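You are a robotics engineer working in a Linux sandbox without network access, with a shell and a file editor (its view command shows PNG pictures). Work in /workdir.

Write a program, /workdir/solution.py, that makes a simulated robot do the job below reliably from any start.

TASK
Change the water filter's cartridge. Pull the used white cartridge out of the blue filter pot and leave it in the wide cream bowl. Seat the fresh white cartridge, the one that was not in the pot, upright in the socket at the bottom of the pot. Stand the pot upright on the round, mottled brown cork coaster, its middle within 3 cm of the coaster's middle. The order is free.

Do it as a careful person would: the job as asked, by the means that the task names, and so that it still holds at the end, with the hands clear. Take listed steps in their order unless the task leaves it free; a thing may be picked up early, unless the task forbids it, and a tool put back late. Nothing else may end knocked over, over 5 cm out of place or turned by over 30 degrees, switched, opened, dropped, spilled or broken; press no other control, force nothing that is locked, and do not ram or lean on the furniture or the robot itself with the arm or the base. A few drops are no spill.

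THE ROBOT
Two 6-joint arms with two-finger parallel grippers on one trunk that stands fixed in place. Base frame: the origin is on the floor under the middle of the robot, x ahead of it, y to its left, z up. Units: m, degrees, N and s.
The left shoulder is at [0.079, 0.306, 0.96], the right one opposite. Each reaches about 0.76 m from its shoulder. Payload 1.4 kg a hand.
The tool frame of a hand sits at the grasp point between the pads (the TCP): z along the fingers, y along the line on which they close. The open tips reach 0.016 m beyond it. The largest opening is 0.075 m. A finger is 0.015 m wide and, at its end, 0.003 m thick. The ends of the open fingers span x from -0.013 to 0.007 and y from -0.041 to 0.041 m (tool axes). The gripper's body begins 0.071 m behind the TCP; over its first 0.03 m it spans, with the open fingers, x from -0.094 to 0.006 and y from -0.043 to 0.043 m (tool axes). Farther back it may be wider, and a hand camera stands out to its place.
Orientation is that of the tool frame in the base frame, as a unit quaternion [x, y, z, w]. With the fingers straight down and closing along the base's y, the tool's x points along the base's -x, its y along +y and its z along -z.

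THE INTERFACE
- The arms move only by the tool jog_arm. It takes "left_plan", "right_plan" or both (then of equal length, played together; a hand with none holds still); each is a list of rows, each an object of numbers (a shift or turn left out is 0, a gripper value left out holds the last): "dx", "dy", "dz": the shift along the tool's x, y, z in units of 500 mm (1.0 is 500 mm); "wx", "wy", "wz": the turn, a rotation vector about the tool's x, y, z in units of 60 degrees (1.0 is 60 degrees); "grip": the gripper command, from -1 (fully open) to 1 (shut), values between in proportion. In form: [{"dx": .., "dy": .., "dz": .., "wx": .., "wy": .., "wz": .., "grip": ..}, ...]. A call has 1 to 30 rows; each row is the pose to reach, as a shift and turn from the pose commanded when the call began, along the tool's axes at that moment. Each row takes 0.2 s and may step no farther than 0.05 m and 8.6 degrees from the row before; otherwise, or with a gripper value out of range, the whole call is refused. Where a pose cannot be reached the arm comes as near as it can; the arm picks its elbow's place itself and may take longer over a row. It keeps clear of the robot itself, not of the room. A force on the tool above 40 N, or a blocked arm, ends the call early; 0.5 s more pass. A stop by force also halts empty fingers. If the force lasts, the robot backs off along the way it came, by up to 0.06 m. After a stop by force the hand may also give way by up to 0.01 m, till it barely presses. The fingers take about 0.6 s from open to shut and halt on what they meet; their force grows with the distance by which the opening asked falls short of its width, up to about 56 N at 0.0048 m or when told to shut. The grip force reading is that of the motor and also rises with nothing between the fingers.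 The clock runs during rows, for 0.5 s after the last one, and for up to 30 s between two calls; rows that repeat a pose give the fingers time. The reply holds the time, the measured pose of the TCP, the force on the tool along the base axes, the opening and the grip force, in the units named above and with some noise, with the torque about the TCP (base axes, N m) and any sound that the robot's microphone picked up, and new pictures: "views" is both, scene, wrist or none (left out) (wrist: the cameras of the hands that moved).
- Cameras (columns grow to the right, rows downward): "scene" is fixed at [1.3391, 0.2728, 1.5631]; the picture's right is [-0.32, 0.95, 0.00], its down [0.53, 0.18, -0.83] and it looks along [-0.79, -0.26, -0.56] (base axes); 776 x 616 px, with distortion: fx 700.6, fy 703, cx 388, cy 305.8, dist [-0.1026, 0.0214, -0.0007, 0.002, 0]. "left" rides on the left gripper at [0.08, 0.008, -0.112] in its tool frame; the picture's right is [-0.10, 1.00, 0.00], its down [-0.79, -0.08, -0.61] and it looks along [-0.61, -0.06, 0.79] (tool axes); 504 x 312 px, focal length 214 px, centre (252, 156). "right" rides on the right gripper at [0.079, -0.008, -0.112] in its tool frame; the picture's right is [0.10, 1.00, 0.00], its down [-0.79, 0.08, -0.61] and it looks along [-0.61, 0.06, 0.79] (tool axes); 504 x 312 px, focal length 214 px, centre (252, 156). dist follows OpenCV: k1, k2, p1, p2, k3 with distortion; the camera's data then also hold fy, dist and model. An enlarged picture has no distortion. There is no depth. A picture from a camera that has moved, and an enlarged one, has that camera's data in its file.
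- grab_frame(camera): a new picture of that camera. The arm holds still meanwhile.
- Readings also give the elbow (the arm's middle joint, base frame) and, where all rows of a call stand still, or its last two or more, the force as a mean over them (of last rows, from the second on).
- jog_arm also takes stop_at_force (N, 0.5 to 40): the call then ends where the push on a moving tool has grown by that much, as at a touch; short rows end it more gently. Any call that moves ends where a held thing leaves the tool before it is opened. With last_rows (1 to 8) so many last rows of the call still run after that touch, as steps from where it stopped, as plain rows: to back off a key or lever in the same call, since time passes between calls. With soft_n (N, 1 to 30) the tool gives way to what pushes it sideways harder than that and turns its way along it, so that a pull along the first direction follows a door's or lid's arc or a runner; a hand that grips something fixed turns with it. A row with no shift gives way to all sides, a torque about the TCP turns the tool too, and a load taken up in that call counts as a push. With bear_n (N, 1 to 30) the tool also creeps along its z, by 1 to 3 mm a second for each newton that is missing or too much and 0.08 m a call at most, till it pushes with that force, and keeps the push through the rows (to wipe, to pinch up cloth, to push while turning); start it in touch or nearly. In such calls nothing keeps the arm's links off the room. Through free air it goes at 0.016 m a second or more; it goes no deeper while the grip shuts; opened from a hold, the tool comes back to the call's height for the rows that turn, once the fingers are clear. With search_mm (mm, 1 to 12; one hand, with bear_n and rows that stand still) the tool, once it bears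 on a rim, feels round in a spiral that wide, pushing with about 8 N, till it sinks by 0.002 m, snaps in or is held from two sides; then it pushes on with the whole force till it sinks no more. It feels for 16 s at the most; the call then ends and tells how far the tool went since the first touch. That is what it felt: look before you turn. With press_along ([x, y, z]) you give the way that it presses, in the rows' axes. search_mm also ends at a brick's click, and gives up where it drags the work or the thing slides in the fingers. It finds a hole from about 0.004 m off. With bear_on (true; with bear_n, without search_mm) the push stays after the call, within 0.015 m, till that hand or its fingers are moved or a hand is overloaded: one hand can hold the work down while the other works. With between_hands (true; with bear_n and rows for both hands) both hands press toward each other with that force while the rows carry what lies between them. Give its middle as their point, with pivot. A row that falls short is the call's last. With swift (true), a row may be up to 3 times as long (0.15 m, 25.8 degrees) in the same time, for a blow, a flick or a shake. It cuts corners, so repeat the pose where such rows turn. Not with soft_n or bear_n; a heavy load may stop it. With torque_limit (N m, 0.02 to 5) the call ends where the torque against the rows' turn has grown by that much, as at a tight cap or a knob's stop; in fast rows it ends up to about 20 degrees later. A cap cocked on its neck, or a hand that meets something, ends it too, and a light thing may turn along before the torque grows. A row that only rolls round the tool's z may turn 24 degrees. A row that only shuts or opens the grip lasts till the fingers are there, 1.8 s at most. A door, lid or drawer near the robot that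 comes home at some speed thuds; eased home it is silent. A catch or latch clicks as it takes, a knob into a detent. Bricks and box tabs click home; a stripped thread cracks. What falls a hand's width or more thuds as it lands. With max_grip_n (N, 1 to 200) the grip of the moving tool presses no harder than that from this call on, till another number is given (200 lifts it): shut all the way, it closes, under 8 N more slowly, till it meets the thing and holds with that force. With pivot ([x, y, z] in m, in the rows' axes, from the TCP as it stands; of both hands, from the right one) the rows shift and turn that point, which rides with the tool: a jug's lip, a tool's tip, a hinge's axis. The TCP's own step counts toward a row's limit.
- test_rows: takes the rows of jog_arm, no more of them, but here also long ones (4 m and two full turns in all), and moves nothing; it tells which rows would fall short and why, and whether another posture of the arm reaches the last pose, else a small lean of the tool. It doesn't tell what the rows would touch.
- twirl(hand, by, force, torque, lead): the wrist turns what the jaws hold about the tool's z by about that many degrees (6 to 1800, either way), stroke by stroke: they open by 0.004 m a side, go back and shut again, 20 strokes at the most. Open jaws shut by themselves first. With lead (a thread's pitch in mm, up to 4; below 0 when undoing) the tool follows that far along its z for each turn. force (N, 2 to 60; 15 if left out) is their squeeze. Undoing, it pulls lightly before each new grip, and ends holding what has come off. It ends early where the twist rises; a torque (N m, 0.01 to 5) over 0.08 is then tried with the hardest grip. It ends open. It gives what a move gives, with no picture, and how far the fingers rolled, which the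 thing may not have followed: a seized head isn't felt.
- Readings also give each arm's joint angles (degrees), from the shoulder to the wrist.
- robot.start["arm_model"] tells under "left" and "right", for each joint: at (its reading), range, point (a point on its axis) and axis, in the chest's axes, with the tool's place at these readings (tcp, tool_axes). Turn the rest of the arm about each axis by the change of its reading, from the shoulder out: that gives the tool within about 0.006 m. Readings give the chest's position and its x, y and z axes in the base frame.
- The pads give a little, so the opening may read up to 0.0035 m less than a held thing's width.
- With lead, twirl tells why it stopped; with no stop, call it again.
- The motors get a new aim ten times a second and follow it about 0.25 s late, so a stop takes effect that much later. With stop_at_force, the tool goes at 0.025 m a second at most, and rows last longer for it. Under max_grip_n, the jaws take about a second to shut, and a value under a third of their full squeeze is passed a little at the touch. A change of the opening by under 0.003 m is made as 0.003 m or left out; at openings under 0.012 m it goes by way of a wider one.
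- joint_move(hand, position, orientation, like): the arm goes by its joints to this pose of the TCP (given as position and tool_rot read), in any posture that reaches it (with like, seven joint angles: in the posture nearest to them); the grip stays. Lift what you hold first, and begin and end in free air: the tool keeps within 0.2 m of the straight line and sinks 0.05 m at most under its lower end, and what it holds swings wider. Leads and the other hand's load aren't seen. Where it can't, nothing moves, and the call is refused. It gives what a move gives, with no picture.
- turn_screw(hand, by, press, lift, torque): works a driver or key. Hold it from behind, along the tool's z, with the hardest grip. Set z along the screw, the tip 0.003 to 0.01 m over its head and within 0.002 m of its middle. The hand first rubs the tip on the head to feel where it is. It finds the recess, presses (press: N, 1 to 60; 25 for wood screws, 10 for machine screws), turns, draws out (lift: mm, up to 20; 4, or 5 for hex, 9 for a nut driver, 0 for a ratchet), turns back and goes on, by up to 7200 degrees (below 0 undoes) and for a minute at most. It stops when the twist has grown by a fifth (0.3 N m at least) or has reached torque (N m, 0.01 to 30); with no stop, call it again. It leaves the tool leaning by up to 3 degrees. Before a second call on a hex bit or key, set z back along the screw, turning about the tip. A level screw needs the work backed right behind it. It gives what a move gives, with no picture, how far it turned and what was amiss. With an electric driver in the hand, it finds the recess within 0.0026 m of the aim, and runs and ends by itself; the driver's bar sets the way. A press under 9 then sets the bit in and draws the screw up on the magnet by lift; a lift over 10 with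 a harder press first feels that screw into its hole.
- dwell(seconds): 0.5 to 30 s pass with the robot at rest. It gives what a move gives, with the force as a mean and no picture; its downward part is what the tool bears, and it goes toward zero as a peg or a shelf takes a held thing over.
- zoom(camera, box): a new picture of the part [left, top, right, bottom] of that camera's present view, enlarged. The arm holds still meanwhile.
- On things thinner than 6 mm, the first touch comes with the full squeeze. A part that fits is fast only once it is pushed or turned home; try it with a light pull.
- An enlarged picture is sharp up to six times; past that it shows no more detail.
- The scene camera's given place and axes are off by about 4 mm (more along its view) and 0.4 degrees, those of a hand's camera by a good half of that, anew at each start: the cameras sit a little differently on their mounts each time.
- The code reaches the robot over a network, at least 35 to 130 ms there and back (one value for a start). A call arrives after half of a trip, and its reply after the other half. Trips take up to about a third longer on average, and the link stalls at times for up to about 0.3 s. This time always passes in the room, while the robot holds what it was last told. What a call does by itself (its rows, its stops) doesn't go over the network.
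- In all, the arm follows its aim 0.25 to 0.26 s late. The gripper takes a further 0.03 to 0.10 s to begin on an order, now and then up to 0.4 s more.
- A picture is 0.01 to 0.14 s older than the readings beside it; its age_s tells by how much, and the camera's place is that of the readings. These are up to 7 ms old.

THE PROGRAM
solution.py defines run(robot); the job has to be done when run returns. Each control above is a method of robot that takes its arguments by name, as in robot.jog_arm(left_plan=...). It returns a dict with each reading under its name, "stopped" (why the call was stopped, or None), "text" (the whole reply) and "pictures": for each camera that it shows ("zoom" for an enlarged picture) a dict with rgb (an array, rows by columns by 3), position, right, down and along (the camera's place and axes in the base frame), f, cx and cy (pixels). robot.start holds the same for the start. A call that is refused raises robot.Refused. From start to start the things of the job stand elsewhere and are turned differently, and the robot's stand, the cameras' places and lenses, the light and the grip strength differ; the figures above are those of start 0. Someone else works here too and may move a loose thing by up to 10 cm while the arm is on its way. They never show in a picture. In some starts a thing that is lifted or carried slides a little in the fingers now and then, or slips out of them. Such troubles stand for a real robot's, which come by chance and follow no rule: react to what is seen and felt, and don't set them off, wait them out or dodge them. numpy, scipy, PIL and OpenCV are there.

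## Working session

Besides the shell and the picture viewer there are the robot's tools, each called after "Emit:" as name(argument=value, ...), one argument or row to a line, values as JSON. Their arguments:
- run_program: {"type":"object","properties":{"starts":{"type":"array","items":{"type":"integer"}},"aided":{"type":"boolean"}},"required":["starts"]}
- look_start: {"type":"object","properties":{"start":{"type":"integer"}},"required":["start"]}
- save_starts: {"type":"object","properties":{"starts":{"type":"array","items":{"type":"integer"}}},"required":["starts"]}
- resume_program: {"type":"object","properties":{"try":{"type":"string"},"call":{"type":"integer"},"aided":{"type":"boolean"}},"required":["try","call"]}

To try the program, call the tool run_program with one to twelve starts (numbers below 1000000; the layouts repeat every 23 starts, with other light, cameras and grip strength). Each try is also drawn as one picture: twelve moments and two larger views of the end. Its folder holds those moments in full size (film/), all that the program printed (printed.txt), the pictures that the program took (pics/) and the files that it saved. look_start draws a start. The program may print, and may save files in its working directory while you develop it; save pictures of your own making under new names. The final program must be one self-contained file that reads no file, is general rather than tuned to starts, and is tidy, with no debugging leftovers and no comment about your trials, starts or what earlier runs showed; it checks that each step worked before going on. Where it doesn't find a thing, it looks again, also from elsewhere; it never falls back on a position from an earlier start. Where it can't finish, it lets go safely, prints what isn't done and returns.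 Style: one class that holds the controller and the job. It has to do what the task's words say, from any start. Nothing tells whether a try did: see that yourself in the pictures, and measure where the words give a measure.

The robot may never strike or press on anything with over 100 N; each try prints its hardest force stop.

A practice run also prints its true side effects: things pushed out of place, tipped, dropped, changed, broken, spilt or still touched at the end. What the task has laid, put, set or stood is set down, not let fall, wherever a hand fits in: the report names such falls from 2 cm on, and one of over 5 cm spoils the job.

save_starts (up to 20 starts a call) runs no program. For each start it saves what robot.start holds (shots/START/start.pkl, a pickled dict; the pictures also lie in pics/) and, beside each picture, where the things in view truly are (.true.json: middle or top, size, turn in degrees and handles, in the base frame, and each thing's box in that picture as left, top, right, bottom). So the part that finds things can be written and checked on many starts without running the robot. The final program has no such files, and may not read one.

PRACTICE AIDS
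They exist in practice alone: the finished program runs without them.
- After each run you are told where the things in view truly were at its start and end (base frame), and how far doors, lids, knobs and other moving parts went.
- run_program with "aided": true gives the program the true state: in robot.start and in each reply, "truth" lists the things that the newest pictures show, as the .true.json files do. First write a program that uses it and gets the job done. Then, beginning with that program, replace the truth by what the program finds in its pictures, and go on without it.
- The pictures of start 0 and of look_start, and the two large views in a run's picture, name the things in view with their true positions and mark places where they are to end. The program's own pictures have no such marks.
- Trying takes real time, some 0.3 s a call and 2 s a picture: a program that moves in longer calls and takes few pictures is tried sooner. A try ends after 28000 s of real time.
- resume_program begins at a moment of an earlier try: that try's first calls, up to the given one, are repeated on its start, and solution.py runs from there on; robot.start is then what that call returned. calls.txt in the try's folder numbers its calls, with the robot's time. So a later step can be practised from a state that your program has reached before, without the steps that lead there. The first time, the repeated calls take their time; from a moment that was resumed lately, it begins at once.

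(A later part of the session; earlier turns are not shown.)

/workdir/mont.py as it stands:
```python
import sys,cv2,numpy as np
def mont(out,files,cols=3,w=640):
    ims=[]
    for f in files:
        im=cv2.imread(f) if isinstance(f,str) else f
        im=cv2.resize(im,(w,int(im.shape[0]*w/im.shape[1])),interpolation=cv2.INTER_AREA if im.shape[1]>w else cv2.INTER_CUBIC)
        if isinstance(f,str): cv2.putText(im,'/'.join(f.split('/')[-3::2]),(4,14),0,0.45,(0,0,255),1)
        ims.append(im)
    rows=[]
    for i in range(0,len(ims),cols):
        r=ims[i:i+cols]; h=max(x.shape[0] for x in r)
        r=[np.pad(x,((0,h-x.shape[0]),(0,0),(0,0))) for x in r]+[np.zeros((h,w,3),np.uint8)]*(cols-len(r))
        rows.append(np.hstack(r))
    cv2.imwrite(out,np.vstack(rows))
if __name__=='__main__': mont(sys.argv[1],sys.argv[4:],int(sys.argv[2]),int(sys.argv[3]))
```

```bash
cd /workdir && cat > lg.sh <<'E'
#!/bin/bash
# lg.sh run pattern before after
grep -v "^ *truth\|known\|> locate\|< locate\|> park\|> sight\|> relay\|< relay" runs/$1/log.txt | sed 's/^ *//; s/jog_arm //; s/cpu=.*//; s/  */ /g' | grep -m${5:-1} -B$3 -A$4 -- "$2" | cut -c1-200
E
chmod +x lg.sh; ./lg.sh 012_start0 "^! sight" 14 1; echo; ./lg.sh 012_start3 "^! sight" 6 0;echo; ./lg.sh 012_start22 "^! sight" 6 0; echo; for s in 1 3 8 19 22; do echo == $s; ./lg.sh 012_start$s "left the tool" 7 0 3; done
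```

```text
fit[24] pot d=[ -6.293 -10.4605 0.839 ] lean=0.1 sup=0.76 n=220
fit[25] bowl d=[0.1275 0.2571 0.1042] lean=0.2 sup=0.99 n=95
fit[26] coaster d=[-0.0023 0.2261 -0.0158] lean=0.2 sup=1.00 n=37
fit[27] used d=[ 0.0041 0.009 -0.0221] lean=0.8 sup=0.95 n=189
< survey [] 
> seat_fresh
> pick fresh plan_socket
> travel right ([ 0.6045 -0.2649 1.106 ] z=[ 0.7645 0.0492 -0.6428])
#90 right n=15 t=119.9 p=[0.6054, -0.2674, 1.1084] F=[-10.2, -1.6, -7.3] w=0.0395 g=0.1 
fit[28] used d=[ 5.7737 7.169 -3.2497] lean=1.1 sup=0.93 n=147
< sight view drop=-1.3 twist=[ 0.4801 -1.3767 0. ] thing=<[ 0.7337 -0.2496 0.914 ] [0. 0. 1.]> 
> travel right ([ 0.6992 -0.2521 1.016 ] z=[ 0.8636 0.0645 -0.5 ]) 0.0200
#92 right n=10 t=122.7 p=[0.6966, -0.2546, 1.0199] F=[-5.9, -1.2, -1.0] w=0.0395 g=0.0 
fit[29] used d=[-10.9539 -10.1406 3.1136] lean=0.4 sup=0.37 n=147
! sight: RuntimeError('the fresh cartridge is not where it was seen')
! pick: RuntimeError('the fresh cartridge is not where it was seen')

#96 right n=15 t=117.5 p=[0.5784, -0.196, 1.1111] F=[-5.0, -1.5, -2.2] w=0.04 g=0.0 
fit[33] used d=[ 7.7328 11.2687 4.2129] lean=0.6 sup=0.93 n=148
< sight view drop=7.9 twist=[-0.1141 1.5456 0. ] thing=<[ 0.7067 -0.1574 0.914 ] [0. 0. 1.]> 
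> travel right ([ 0.6728 -0.1648 1.016 ] z=[ 0.8457 0.1866 -0.5 ]) 0.0200
#98 right n=10 t=120.2 p=[0.6703, -0.1699, 1.0252] F=[-6.5, -2.7, -1.4] w=0.04 g=0.1 
fit[34] used d=[ 3.6372 -2.9878 -14.1755] lean=0.4 sup=0.30 n=145
! sight: RuntimeError('the fresh cartridge is not where it was seen')

#94 left n=20 t=116.0 p=[0.5057, -0.0431, 1.1261] F=[-5.2, 4.9, -5.4] w=0.04 g=0.1 
fit[32] used d=[-4.9458 0.8485 1.0319] lean=1.7 sup=0.93 n=147
< sight view drop=20.2 twist=[0.4858 3.8698 0. ] thing=<[ 0.5968 -0.1242 0.914 ] [0. 0. 1.]> 
> travel left ([ 0.5696 -0.1027 1.016 ] z=[ 0.6794 -0.5371 -0.5 ]) 0.0200
#96 left n=10 t=119.0 p=[0.5691, -0.0991, 1.0416] F=[-3.4, 2.2, -0.1] w=0.04 g=0.0 
fit[33] used d=[-3.6339 -7.0847 -4.4655] lean=1.5 sup=0.35 n=148
! sight: RuntimeError('the fresh cartridge is not where it was seen')

== 1
#29 left n=3 t=34.2 p=[0.401, -0.0423, 1.0467] F=[3.6, -3.2, -2.6] w=0.0068 g=54.2 
fit[12] pot d=[ 0.1002 -6.0097 -5.5843] lean=1.6 sup=0.86 n=56
< sight_load None load=<[0.0809 0.0613 0.0838] [-0.706 0.0269 -0.7077]> knob=[22.9632 63.5293 25.7308] world=<[ 0.4464 -0.0005 0.9319] [0.011 0.0229 0.9997]> 
fit[13] coaster d=[-0.0614 -0.0887 0.0467] lean=0.3 sup=0.78 n=51
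> put left <[0.3673 0.1945 0.92 ] [0. 0. 1.]>
> carry_to left <[0.3673 0.1945 0.92 ] [0. 0. 1.]>
> travel left ([0.3446 0.1341 1.0607] z=[ 0.6741 -0.2114 -0.7077]) 0.0180
#32 left n=14 t=36.9 p=[0.3813, 0.0391, 1.0868] F=[-0.2, -0.3, 0.8] w=0.0 g=41.9 stopped in row 7 (left hand): the held thing left the tool; the commanded pose is now the measured one
== 3
#156 left n=3 t=194.5 p=[0.4962, -0.0666, 1.0075] F=[-3.5, 2.7, 0.4] w=0.0161 g=59.2 
< pick left load=<[0.0576 0. 0.0566] [-0.7069 -0. -0.7073]> knob=[-0.343 0. -1.3532] world=<[ 0.4958 -0.0662 0.9148] [-0.0012 0.0002 1. ]> 
> lift left
#157 left n=7 t=196.5 p=[0.495, -0.065, 1.0279] F=[-1.5, 2.0, -1.4] w=0.0152 g=59.1 
fit[54] used d=[ 2.1888 -5.4349 -17.9223] lean=2.4 sup=0.95 n=140
< sight_load None load=<[ 0.0664 -0.0027 0.0731] [-0.7075 0.0414 -0.7055]> knob=[ 8.4059 0.6704 15.2481] world=<[ 0.4959 -0.0693 0.9173] [0.0372 0.0222 0.9991]> 
> travel left ([0.3402 0.1693 1.1387] z=[ 0.6591 -0.2605 -0.7055]) 0.0250
#159 left n=23 t=198.7 p=[0.4765, -0.0448, 1.1355] F=[-7.7, 5.7, -7.8] w=0.0 g=44.0 stopped in row 7 (left hand): the held thing left the tool; the commanded pose is now the measured one
--
> lift right
#215 right n=7 t=281.4 p=[0.5091, -0.1373, 0.9802] F=[-7.6, -1.6, -2.4] w=0.0165 g=59.0 
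fit[76] used d=[ 1.2088 1.4353 -0.0402] lean=3.6 sup=1.00 n=35
< sight_load None load=<[0.0815 0. 0.0157] [-0.9846 -0. -0.175 ]> knob=[0.7294 0. 1.3179] world=<[ 0.4543 -0.0759 0.9654] [ 0.6635 -0.7397 0.1125]> 
> put right <[ 0.49 -0.1 0.914] [0. 0. 1.]>
> carry_to right <[ 0.49 -0.1 0.914] [0. 0. 1.]>
> travel right ([ 0.4955 -0.0974 1.0245] z=[ 0.8755 0.4073 -0.2602]) 0.0180
#217 right n=30 t=286.0 p=[0.5321, -0.0994, 1.0427] F=[-0.2, -0.4, -0.9] w=0.0 g=45.4 stopped in row 18 (right hand): the held thing left the tool; the commanded pose is now the measured one
== 8
#28 left n=3 t=33.2 p=[0.5487, 0.1188, 1.0482] F=[3.0, -0.9, -3.3] w=0.0036 g=53.8 
fit[12] pot d=[ 2.0418 4.4642 -9.9266] lean=3.3 sup=0.79 n=71
< sight_load None load=<[ 0.0836 -0.0612 0.0858] [-0.7153 -0.0567 -0.6965]> knob=[ 24.941 -65.8234 28.6994] world=<[0.5269 0.0614 0.9258] [ 0.0048 -0.0603 0.9982]> 
fit[13] coaster d=[ 0.0088 0.013 -0.2834] lean=0.8 sup=0.88 n=96
> put left <[0.4109 0.2168 0.92 ] [0. 0. 1.]>
> carry_to left <[0.4109 0.2168 0.92 ] [0. 0. 1.]>
> travel left ([0.4235 0.2836 1.0621] z=[ 0.688 -0.2038 -0.6965]) 0.0180
#31 left n=16 t=35.7 p=[0.5238, 0.1546, 1.096] F=[-0.8, 0.6, -0.1] w=0.0 g=41.8 stopped in row 6 (left hand): the held thing left the tool; the commanded pose is now the measured one
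== 19
< pick right load=<[0.0706 0. 0.0458] [-0.8255 -0. -0.5644]> knob=[ 2.8621 0. -0.5157] world=<[ 0.7009 -0.3342 0.9127] [0.009 0.0011 1. ]> 
> lift right
#100 right n=7 t=137.8 p=[0.693, -0.3342, 1.0148] F=[0.5, 0.2, -2.7] w=0.0165 g=49.7 
#101 right n=6 t=139.7 p=[0.6924, -0.3334, 1.0305] F=[3.7, -0.3, -1.9] w=0.0165 g=51.2 
fit[35] used d=[ 2.6709 -1.8327 1.5166] lean=1.9 sup=0.91 n=136
< sight_load None load=<[ 0.0677 -0.0017 0.0471] [-0.8211 0.0333 -0.5698]> knob=[0.3831 1.0153 0.3732] world=<[ 0.6905 -0.3353 0.9338] [0.0241 0.0351 0.9991]> 
> travel right ([ 0.3492 -0.1522 1.1225] z=[ 0.6217 0.3436 -0.7039]) 0.0250
#103 right n=25 t=142.0 p=[0.6661, -0.2997, 1.0865] F=[-1.6, -0.6, -1.3] w=0.0 g=38.5 stopped in row 4 (right hand): the held thing left the tool; the commanded pose is now the measured one
== 22
#115 left n=3 t=141.6 p=[0.5336, -0.0512, 1.0135] F=[-6.4, 4.7, -0.5] w=0.0163 g=60.1 
< pick left load=<[0.0562 0. 0.0583] [-0.7059 -0. -0.7083]> knob=[-1.6459 0. 0.2056] world=<[ 0.5349 -0.0522 0.9156] [-0.0031 0.003 1. ]> 
> lift left
#116 left n=7 t=143.6 p=[0.5321, -0.0504, 1.0352] F=[-6.7, 5.3, -4.5] w=0.0163 g=59.8 
fit[43] used d=[-1.3439 2.0197 -1.4507] lean=2.6 sup=0.93 n=160
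< sight_load None load=<[0.0589 0.0008 0.0577] [-0.7121 -0.0451 -0.7006]> knob=[ 0.4873 -2.8737 0.2754] world=<[ 0.5313 -0.0488 0.9358] [-0.0132 -0.0468 0.9988]> 
> travel left ([0.3426 0.212 1.1424] z=[ 0.6658 -0.2566 -0.7006]) 0.0250
#118 left n=20 t=146.2 p=[0.5086, -0.0228, 1.1487] F=[-0.9, 0.3, -0.3] w=0.0 g=45.0 stopped in row 7 (left hand): the held thing left the tool; the commanded pose is now the measured one heard: thud
```

```bash
cd /workdir && ./lg.sh 012_start4 "missing\|survey \['pot" 12 0; echo; ./lg.sh 012_start8 "^! sight_content" 12 12; echo; ./lg.sh 012_start13 "^! sight_content" 8 3;  grep -c . runs/012_start13/log.txt; ./lg.sh 012_start13 "left the tool" 8 3; echo; ./lg.sh 012_start19 "left the tool" 0 30
```

```text
fit[16] pot d=[-4.5172 0.3123 2.6441] lean=0.7 sup=0.59 n=222
fit[17] pot d=[-3.0488 1.4214 1.1372] lean=1.5 sup=0.52 n=222
fit[18] pot d=[-0.0028 -3.4782 -0.0226] lean=1.0 sup=0.30 n=189
fit[19] pot d=[ 2.5363 -4.3481 -0.0772] lean=1.3 sup=0.27 n=220
fit[20] pot d=[-0.7325 -3.4906 -0.1959] lean=1.0 sup=0.20 n=207
fit[21] bowl d=[-0.0329 0.1649 0.1875] lean=0.8 sup=0.89 n=95
fit[22] coaster d=[0. 0. 0.] lean=0.0 sup=0.00 n=0
fit[23] coaster d=[ 3.9108 -6.8881 -0.0363] lean=0.2 sup=0.27 n=96
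fit[24] coaster d=[-1.4603 4.8957 0.043 ] lean=0.3 sup=0.46 n=96
fit[25] coaster d=[-2.9104 -1.0114 -0.0041] lean=0.5 sup=0.48 n=96
fit[26] coaster d=[-1.7229 -6.4189 -0.0175] lean=0.1 sup=0.56 n=68
fit[27] used d=[-0.0108 -0.0126 -0.0235] lean=0.7 sup=0.92 n=189
< survey ['pot'] 

fit[27] coaster d=[-4.9732 6.3873 0.0012] lean=0.1 sup=0.30 n=96
fit[28] coaster d=[-5.5464 1.5245 -0.0226] lean=0.1 sup=0.25 n=96
fit[29] coaster d=[-6.6246 -3.3047 -0.0099] lean=0.2 sup=0.28 n=72
fit[30] used d=[ 0.0013 0.0003 -0.3236] lean=0.4 sup=0.96 n=191
< survey [] 
> discard_used
> pick used plan_bowl
> travel left ([0.3583 0.2082 1.1141] z=[ 0.6758 -0.208 -0.7071])
#76 left n=11 t=92.5 p=[0.3587, 0.2098, 1.1156] F=[-0.5, -1.0, 0.5] w=0.0399 g=0.1 
fit[31] pot d=[ 3.7996 -0.4609 -0.5395] lean=0.8 sup=0.79 n=157
< sight view drop=1.1 twist=[2.0445 0.7222 0. ] thing=<[0.4074 0.2175 0.92 ] [0. 0. 1.]> 
fit[32] used d=[4.5158 9.249 4.0511] lean=2.3 sup=0.22 n=156
! sight_content: RuntimeError('the used cartridge is not in the pot as expected')
! pick: RuntimeError('the used cartridge is not in the pot as expected')
! discard_used: RuntimeError('the used cartridge is not in the pot as expected')
> recover
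> travel left ([0.3046 0.4142 1.13 ] z=[ 0.5826 0.2717 -0.766 ])
#78 left n=11 t=95.6 p=[0.3056, 0.4143, 1.1287] F=[1.1, 0.5, 0.3] w=0.0399 g=0.1 
> survey
fit[33] pot d=[-1.3028 1.1401 -0.2013] lean=0.3 sup=0.92 n=222
fit[34] bowl d=[ 0.0016 0.0206 -0.6562] lean=0.4 sup=0.98 n=95
fit[35] coaster d=[0. 0. 0.] lean=0.0 sup=0.00 n=0
fit[36] coaster d=[-0.5297 2.6526 -0.0335] lean=0.5 sup=0.39 n=96
fit[37] coaster d=[-4.6102 7.0495 0.0306] lean=0.2 sup=0.34 n=96
fit[38] coaster d=[-6.1707 1.5734 -0.0306] lean=0.2 sup=0.35 n=96

> discard_used
> pick used plan_bowl
> travel left ([0.4037 0.2553 1.1888] z=[ 0.6376 -0.0819 -0.766 ])
#92 left n=10 t=128.4 p=[0.3911, 0.2559, 1.2] F=[-2.6, 1.2, -5.3] w=0.0396 g=0.1 
#93 left n=3 t=129.6 p=[0.4, 0.2547, 1.1907] F=[-0.3, 0.2, 1.2] w=0.0396 g=0.0 
fit[28] pot d=[ 5.4394 1.8597 -1.8783] lean=0.5 sup=0.78 n=186
< sight view drop=-3.1 twist=[-0.7871 0.1474 0. ] thing=<[0.5432 0.222 0.92 ] [0. 0. 1.]> 
fit[29] used d=[0.9287 3.8795 1.391 ] lean=0.0 sup=0.29 n=59
! sight_content: RuntimeError('the used cartridge is not in the pot as expected')
! pick: RuntimeError('the used cartridge is not in the pot as expected')
! discard_used: RuntimeError('the used cartridge is not in the pot as expected')
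> recover
315

#103 right n=25 t=142.0 p=[0.6661, -0.2997, 1.0865] F=[-1.6, -0.6, -1.3] w=0.0 g=38.5 stopped in row 4 (right hand): the held thing left the tool; the commanded pose is now the measured one
! travel: RuntimeError('the fresh cartridge slipped out of the fingers')
! seat_fresh: RuntimeError('the fresh cartridge slipped out of the fingers')
> recover
> travel right ([ 0.1299 -0.5609 1.13 ] z=[ 0.1664 -0.6209 -0.766 ])
#104 right n=23 t=147.3 p=[0.1303, -0.5621, 1.1433] F=[0.6, 0.5, -2.6] w=0.0 g=38.9 
> survey
fit[36] pot d=[-0.0539 0.007 1.0383] lean=0.2 sup=0.82 n=220
fit[37] bowl d=[-0.1295 0.034 -0.2837] lean=0.5 sup=0.97 n=95
fit[38] coaster d=[0. 0. 0.] lean=0.0 sup=0.00 n=0
fit[39] coaster d=[3.4075 3.4927 0.0198] lean=0.1 sup=0.22 n=96
fit[40] coaster d=[-0.1711 -6.1454 0.0078] lean=0.0 sup=0.20 n=96
fit[41] used d=[1.3062 3.0849 2.7795] lean=4.1 sup=0.34 n=106
fit[42] used d=[-2.8393 -0.4702 2.9058] lean=4.4 sup=0.42 n=106
fit[43] used d=[ 13.4829 1.2351 -12.3859] lean=16.8 sup=0.40 n=106
fit[44] used d=[-3.3768 1.09 -1.8135] lean=2.4 sup=0.50 n=106
fit[45] used d=[ 1.3326 -9.1774 -2.237 ] lean=3.9 sup=0.18 n=193
< survey ['fresh'] 
> travel left ([0.2336 0.5067 1.13 ] z=[ 0.4132 0.4924 -0.766 ])
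#117 left n=7 t=161.4 p=[0.2347, 0.5076, 1.1339] F=[1.9, 0.7, 3.4] w=0.0749 g=0.0 
> travel right ([ 0.0131 -0.566 1.13 ] z=[-0.1116 -0.633 -0.766 ])
#118 right n=7 t=163.5 p=[0.0135, -0.5686, 1.1454] F=[-0.9, -2.1, 3.4] w=0.0 g=39.0 
> survey
fit[46] pot d=[0.1324 0.1449 0.9343] lean=0.3 sup=0.82 n=220
fit[47] bowl d=[-0.0149 0.0438 -0.3151] lean=0.5 sup=0.97 n=95
fit[48] coaster d=[0. 0. 0.] lean=0.0 sup=0.00 n=0
fit[49] coaster d=[3.0128 2.5385 0.029 ] lean=0.1 sup=0.23 n=96
fit[50] coaster d=[-0.4785 -5.9765 -0.0058] lean=0.1 sup=0.19 n=96
fit[51] used d=[-9.1398 0.8431 5.3525] lean=7.0 sup=0.44 n=106
fit[52] used d=[-2.3711 -0.7403 3.8932] lean=5.6 sup=0.37 n=106
fit[53] used d=[ 14.2867 1.0553 -13.156 ] lean=17.9 sup=0.38 n=106
```

```bash
cd /workdir && R=runs/012_start; python3 mont.py tmp/m.png 4 400 ${R}0/fit_029.jpg ${R}3/fit_034.jpg ${R}22/fit_033.jpg ${R}4/fit_016.jpg ${R}4/fit_026.jpg ${R}8/fit_032.jpg ${R}13/fit_029.jpg ${R}19/fit_041.jpg ${R}19/fit_042.jpg ${R}19/fit_044.jpg ${R}3/fit_054.jpg ${R}3/fit_076.jpg
```

```text
(no output)
```

View /workdir/tmp/m.png

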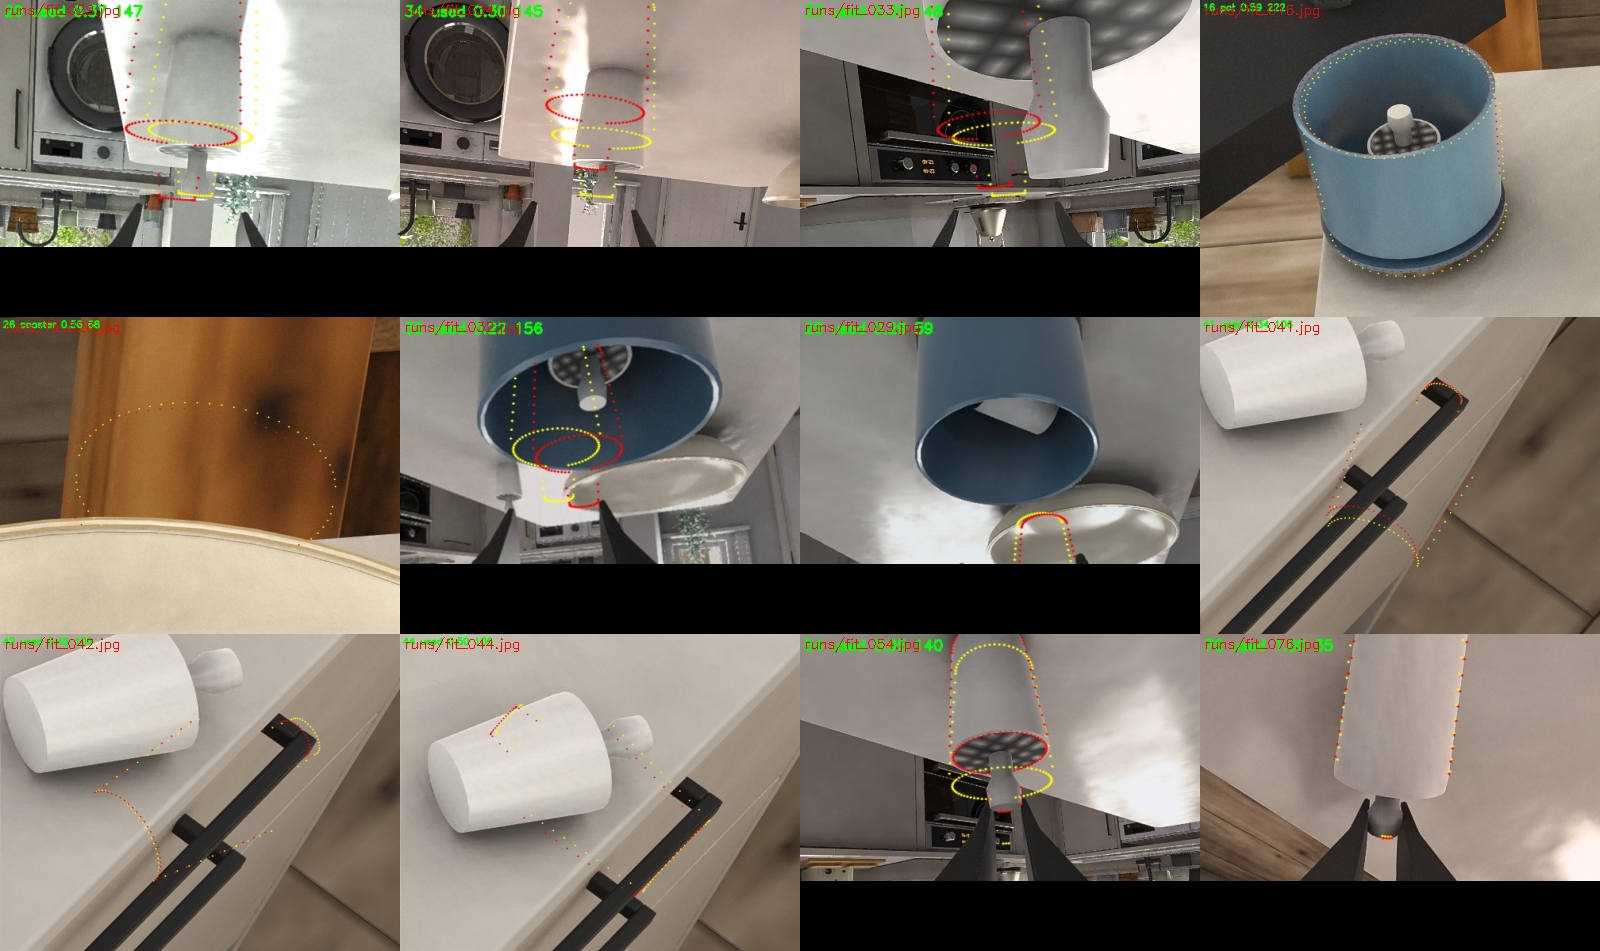

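```bash
cd /workdir && ./lg.sh 012_start13 "> discard_used" 0 75 | cut -c1-170; echo; grep -n "^ *! sight" runs/012_start0/log.txt | head -3; grep -B3 "^ *! sight" runs/012_start0/log.txt | grep fit | cut -c1-120
```

```text
> discard_used
> pick used plan_bowl
> travel left ([0.5397 0.2199 1.072 ] z=[ 0.634 -0.1057 -0.766 ])
#53 left n=14 t=68.2 p=[0.5387, 0.2214, 1.075] F=[-6.7, 1.4, -3.5] w=0.0402 g=0.1 
fit[19] pot d=[ 2.6405 1.889 -2.1637] lean=0.6 sup=0.90 n=162
< sight view drop=-0.6 twist=[-0.7071 0.3598 0. ] thing=<[0.5415 0.2206 0.92 ] [0. 0. 1.]> 
fit[20] used d=[-1.1288 -0.5639 -0.8516] lean=1.8 sup=0.97 n=102
> travel left ([0.515 0.2238 1.0494] z=[ 0.6975 -0.1163 -0.7071]) 0.0200
#55 left n=6 t=70.7 p=[0.5162, 0.2248, 1.0439] F=[2.5, 0.8, 0.3] w=0.0402 g=0.1 
fit[21] pot d=[-0.1753 0.5534 0.3131] lean=0.7 sup=0.72 n=149
< sight view drop=0.1 twist=[-0.8169 -0.3733 0. ] thing=<[0.5428 0.2206 0.92 ] [0. 0. 1.]> 
#57 left n=3 t=72.1 p=[0.5255, 0.2227, 1.0366] F=[-3.5, 1.8, -1.8] w=0.0402 g=0.0 
#58 left n=2 t=73.1 p=[0.5317, 0.2202, 1.0344] F=[-4.7, 1.5, -1.8] w=0.0402 g=0.1 
#59 left n=7 t=75.1 p=[0.5447, 0.2186, 1.0224] F=[-4.4, 0.4, -1.7] w=0.0402 g=0.1 
#60 left n=3 t=76.8 p=[0.5448, 0.2184, 1.0225] F=[-4.1, 1.0, -0.7] w=0.0165 g=56.7 
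< pick left load=<[0.0611 0. 0.0565] [-0.7294 0. -0.6841]> knob=[1.2602 0. 0.444 ] world=<[0.5419 0.2196 0.9392] [ 0.0282 -0.0131 0.9995]> 
> lift left
#61 left n=8 t=79.0 p=[0.5461, 0.2182, 1.0538] F=[-4.7, 1.2, -3.8] w=0.0166 g=57.4 
#62 left n=6 t=80.8 p=[0.5445, 0.22, 1.0829] F=[2.1, 0.2, -0.2] w=0.0166 g=56.9 
#63 left n=8 t=83.1 p=[0.5435, 0.2208, 1.1542] F=[-5.0, 1.5, -5.4] w=0.0166 g=56.4 
fit[22] used d=[-0.0596 0.373 0.7773] lean=1.5 sup=0.99 n=161
< sight_load None load=<[0.0606 0.0004 0.0559] [-0.7147 -0.0168 -0.6993]> knob=[ 1.9713 -1.0155 -1.4086] world=<[0.544 0.2211 1.0717] [-0.0372 -0.0119 0.9992]> 
fit[23] bowl d=[-0.0554 -0.0662 -0.1167] lean=0.5 sup=0.94 n=97
> travel left ([0.7885 0.2602 1.0447] z=[ 0.9745 -0.0662 -0.2142]) 0.0250
#66 left n=18 t=85.2 p=[0.6226, 0.233, 1.1518] F=[-4.5, -0.5, -2.8] w=0.0166 g=57.3 left hand out of reach, approached as far as the arm can: row 5 (row 5: the arm can't 
#67 left n=17 t=86.0 p=[0.6224, 0.233, 1.1521] F=[-0.4, -0.6, -2.4] w=0.0166 g=57.5 left hand out of reach, approached as far as the arm can: row 1 (row 1: the arm can't 
#68 left n=17 t=87.1 p=[0.6191, 0.2331, 1.1543] F=[-3.7, -0.2, -1.5] w=0.0166 g=57.3 left hand out of reach, approached as far as the arm can: row 1 (row 1: the arm can't
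#69 left n=17 t=87.9 p=[0.6187, 0.2329, 1.153] F=[1.9, -1.6, 1.2] w=0.0166 g=56.9 left hand out of reach, approached as far as the arm can: row 1 (row 1: the arm can't ta
> lower left ([0.7885 0.2602 1.0147] z=[ 0.9745 -0.0662 -0.2142])
#70 left n=30 t=89.0 p=[0.6146, 0.2333, 1.1506] F=[-5.7, 0.4, -4.8] w=0.0166 g=57.1 left hand out of reach, approached as far as the arm can: row 2 (row 2: the arm can't 
#71 left n=30 t=90.0 p=[0.6088, 0.2331, 1.1601] F=[-4.5, 1.1, -2.3] w=0.0166 g=57.6 left hand out of reach, approached as far as the arm can: row 2 (row 2: the arm can't 
#72 left n=30 t=91.0 p=[0.6074, 0.2329, 1.1538] F=[1.6, -0.7, 0.7] w=0.0166 g=57.0 left hand out of reach, approached as far as the arm can: row 2 (row 2: the arm can't t
#73 left n=2 t=91.9 p=[0.605, 0.2325, 1.1541] F=[-4.6, 0.4, -4.7] w=0.0166 g=57.4 left hand out of reach, approached as far as the arm can: row 1 (row 1: the arm can't ta
#74 left n=30 t=98.7 p=[0.6063, 0.2339, 1.1593] F=[7.0, -1.5, 5.0] w=0.0166 g=57.0 
#75 left n=2 t=99.7 p=[0.6027, 0.2336, 1.1663] F=[-3.0, 0.1, -3.2] w=0.0166 g=56.9 
#76 left n=30 t=100.5 p=[0.6029, 0.2335, 1.1623] F=[1.0, 0.9, 0.1] w=0.0166 g=56.9 left hand out of reach, approached as far as the arm can: row 1 (row 1: the arm can't t
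#77 left n=4 t=101.8 p=[0.6015, 0.2335, 1.1606] F=[0.1, 0.7, -1.6] w=0.0166 g=57.1 left hand out of reach, approached as far as the arm can: row 3 (row 3: the arm can't t
#78 left n=30 t=102.8 p=[0.5989, 0.2333, 1.1597] F=[-1.3, -0.1, -1.4] w=0.0166 g=56.9 left hand out of reach, approached as far as the arm can: row 2 (row 2: the arm can'
#79 left n=12 t=103.8 p=[0.5989, 0.2332, 1.1598] F=[-0.2, 0.6, -1.6] w=0.0166 g=57.4 left hand out of reach, approached as far as the arm can: row 2 (row 2: the arm can't
#80 left n=30 t=110.5 p=[0.6005, 0.2337, 1.1566] F=[2.6, -0.8, 0.8] w=0.0166 g=57.2 
#81 left n=13 t=113.7 p=[0.5979, 0.2342, 1.164] F=[-1.2, 0.9, -1.5] w=0.0166 g=57.3 
< lower 0.1492 
> release left
#82 left n=5 t=114.5 p=[0.5873, 0.234, 1.1596] F=[6.5, -0.4, 2.2] w=0.0166 g=56.9 left hand out of reach, approached as far as the arm can: row 1 (row 1: the arm can't ta
#83 left n=3 t=116.4 p=[0.5878, 0.2347, 1.1515] F=[3.4, -1.0, 3.4] w=0.0396 g=0.0 
#84 left n=8 t=118.6 p=[0.5462, 0.2385, 1.2039] F=[-0.1, 0.7, -1.6] w=0.0396 g=0.0 
> recover
> travel left ([0.3047 0.414 1.13 ] z=[ 0.5826 0.2717 -0.766 ])
#85 left n=14 t=122.1 p=[0.2969, 0.415, 1.1424] F=[2.3, -1.2, 2.4] w=0.0396 g=0.0 
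#86 left n=2 t=123.1 p=[0.3002, 0.4136, 1.1276] F=[0.4, 2.4, 3.2] w=0.0396 g=0.1 
> survey
fit[24] pot d=[-2.6594 -0.9528 -0.918 ] lean=0.2 sup=0.74 n=196
fit[25] bowl d=[ 0.0498 0.1075 -0.0827] lean=0.5 sup=0.93 n=97
fit[26] coaster d=[0. 0. 0.] lean=0.0 sup=0.00 n=0
fit[27] used d=[-0.0258 -0.0322 -0.5125] lean=0.6 sup=0.98 n=189
< survey [] 
> discard_used
> pick used plan_bowl
> travel left ([0.4037 0.2553 1.1888] z=[ 0.6376 -0.0819 -0.766 ])
#92 left n=10 t=128.4 p=[0.3911, 0.2559, 1.2] F=[-2.6, 1.2, -5.3] w=0.0396 g=0.1 
#93 left n=3 t=129.6 p=[0.4, 0.2547, 1.1907] F=[-0.3, 0.2, 1.2] w=0.0396 g=0.0 
fit[28] pot d=[ 5.4394 1.8597 -1.8783] lean=0.5 sup=0.78 n=186
< sight view drop=-3.1 twist=[-0.7871 0.1474 0. ] thing=<[0.5432 0.222 0.92 ] [0. 0. 1.]> 
fit[29] used d=[0.9287 3.8795 1.391 ] lean=0.0 sup=0.29 n=59
! sight_content: RuntimeError('the used cartridge is not in the pot as expected')
! pick: RuntimeError('the used cartridge is not in the pot as expected')
! discard_used: RuntimeError('the used cartridge is not in the pot as expected')
> recover
> travel left ([0.3047 0.414 1.13 ] z=[ 0.5826 0.2717 -0.766 ])
#95 left n=10 t=132.5 p=[0.2941, 0.4128, 1.1382] F=[2.1, -0.6, 1.9] w=0.0396 g=0.1 
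#96 left n=3 t=133.8 p=[0.3016, 0.4147, 1.1282] F=[0.4, 0.9, 1.8] w=0.0396 g=0.0 
> survey
fit[30] pot d=[-2.943 -2.3326 -0.8882] lean=0.2 sup=0.71 n=220
fit[31] bowl d=[-0.016 0.0122 -0.1059] lean=0.5 sup=0.95 n=97
fit[32] coaster d=[0. 0. 0.] lean=0.0 sup=0.00 n=0
fit[33] used d=[-0.011 -0.0039 -0.5107] lean=0.6 sup=0.98 n=189

242:    ! sight: RuntimeError('the fresh cartridge is not where it was seen')
369:    ! sight: RuntimeError('the fresh cartridge is not where it was seen')
415:    ! sight: RuntimeError('the fresh cartridge is not where it was seen')
      fit[29] used d=[-10.9539 -10.1406   3.1136] lean=0.4 sup=0.37 n=147
      fit[44] used d=[0. 0. 0.] lean=0.0 sup=0.00 n=0
      fit[50] used d=[0. 0. 0.] lean=0.0 sup=0.00 n=0
      fit[56] used d=[0. 0. 0.] lean=0.0 sup=0.00 n=0
      fit[61] used d=[ 1.5642  8.1544 51.1186] lean=7.7 sup=0.23 n=118
      fit[67] used d=[0. 0. 0.] lean=0.0 sup=0.00 n=0
      fit[73] used d=[0. 0. 0.] lean=0.0 sup=0.00 n=0
      fit[78] used d=[-2.821 18.244  7.327] lean=0.0 sup=0.00 n=1
      fit[84] used d=[0. 0. 0.] lean=0.0 sup=0.00 n=0
      fit[89] used d=[0. 0. 0.] lean=0.0 sup=0.00 n=0
      fit[94] used d=[11.8486 11.3556  1.5882] lean=0.3 sup=0.76 n=21
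```

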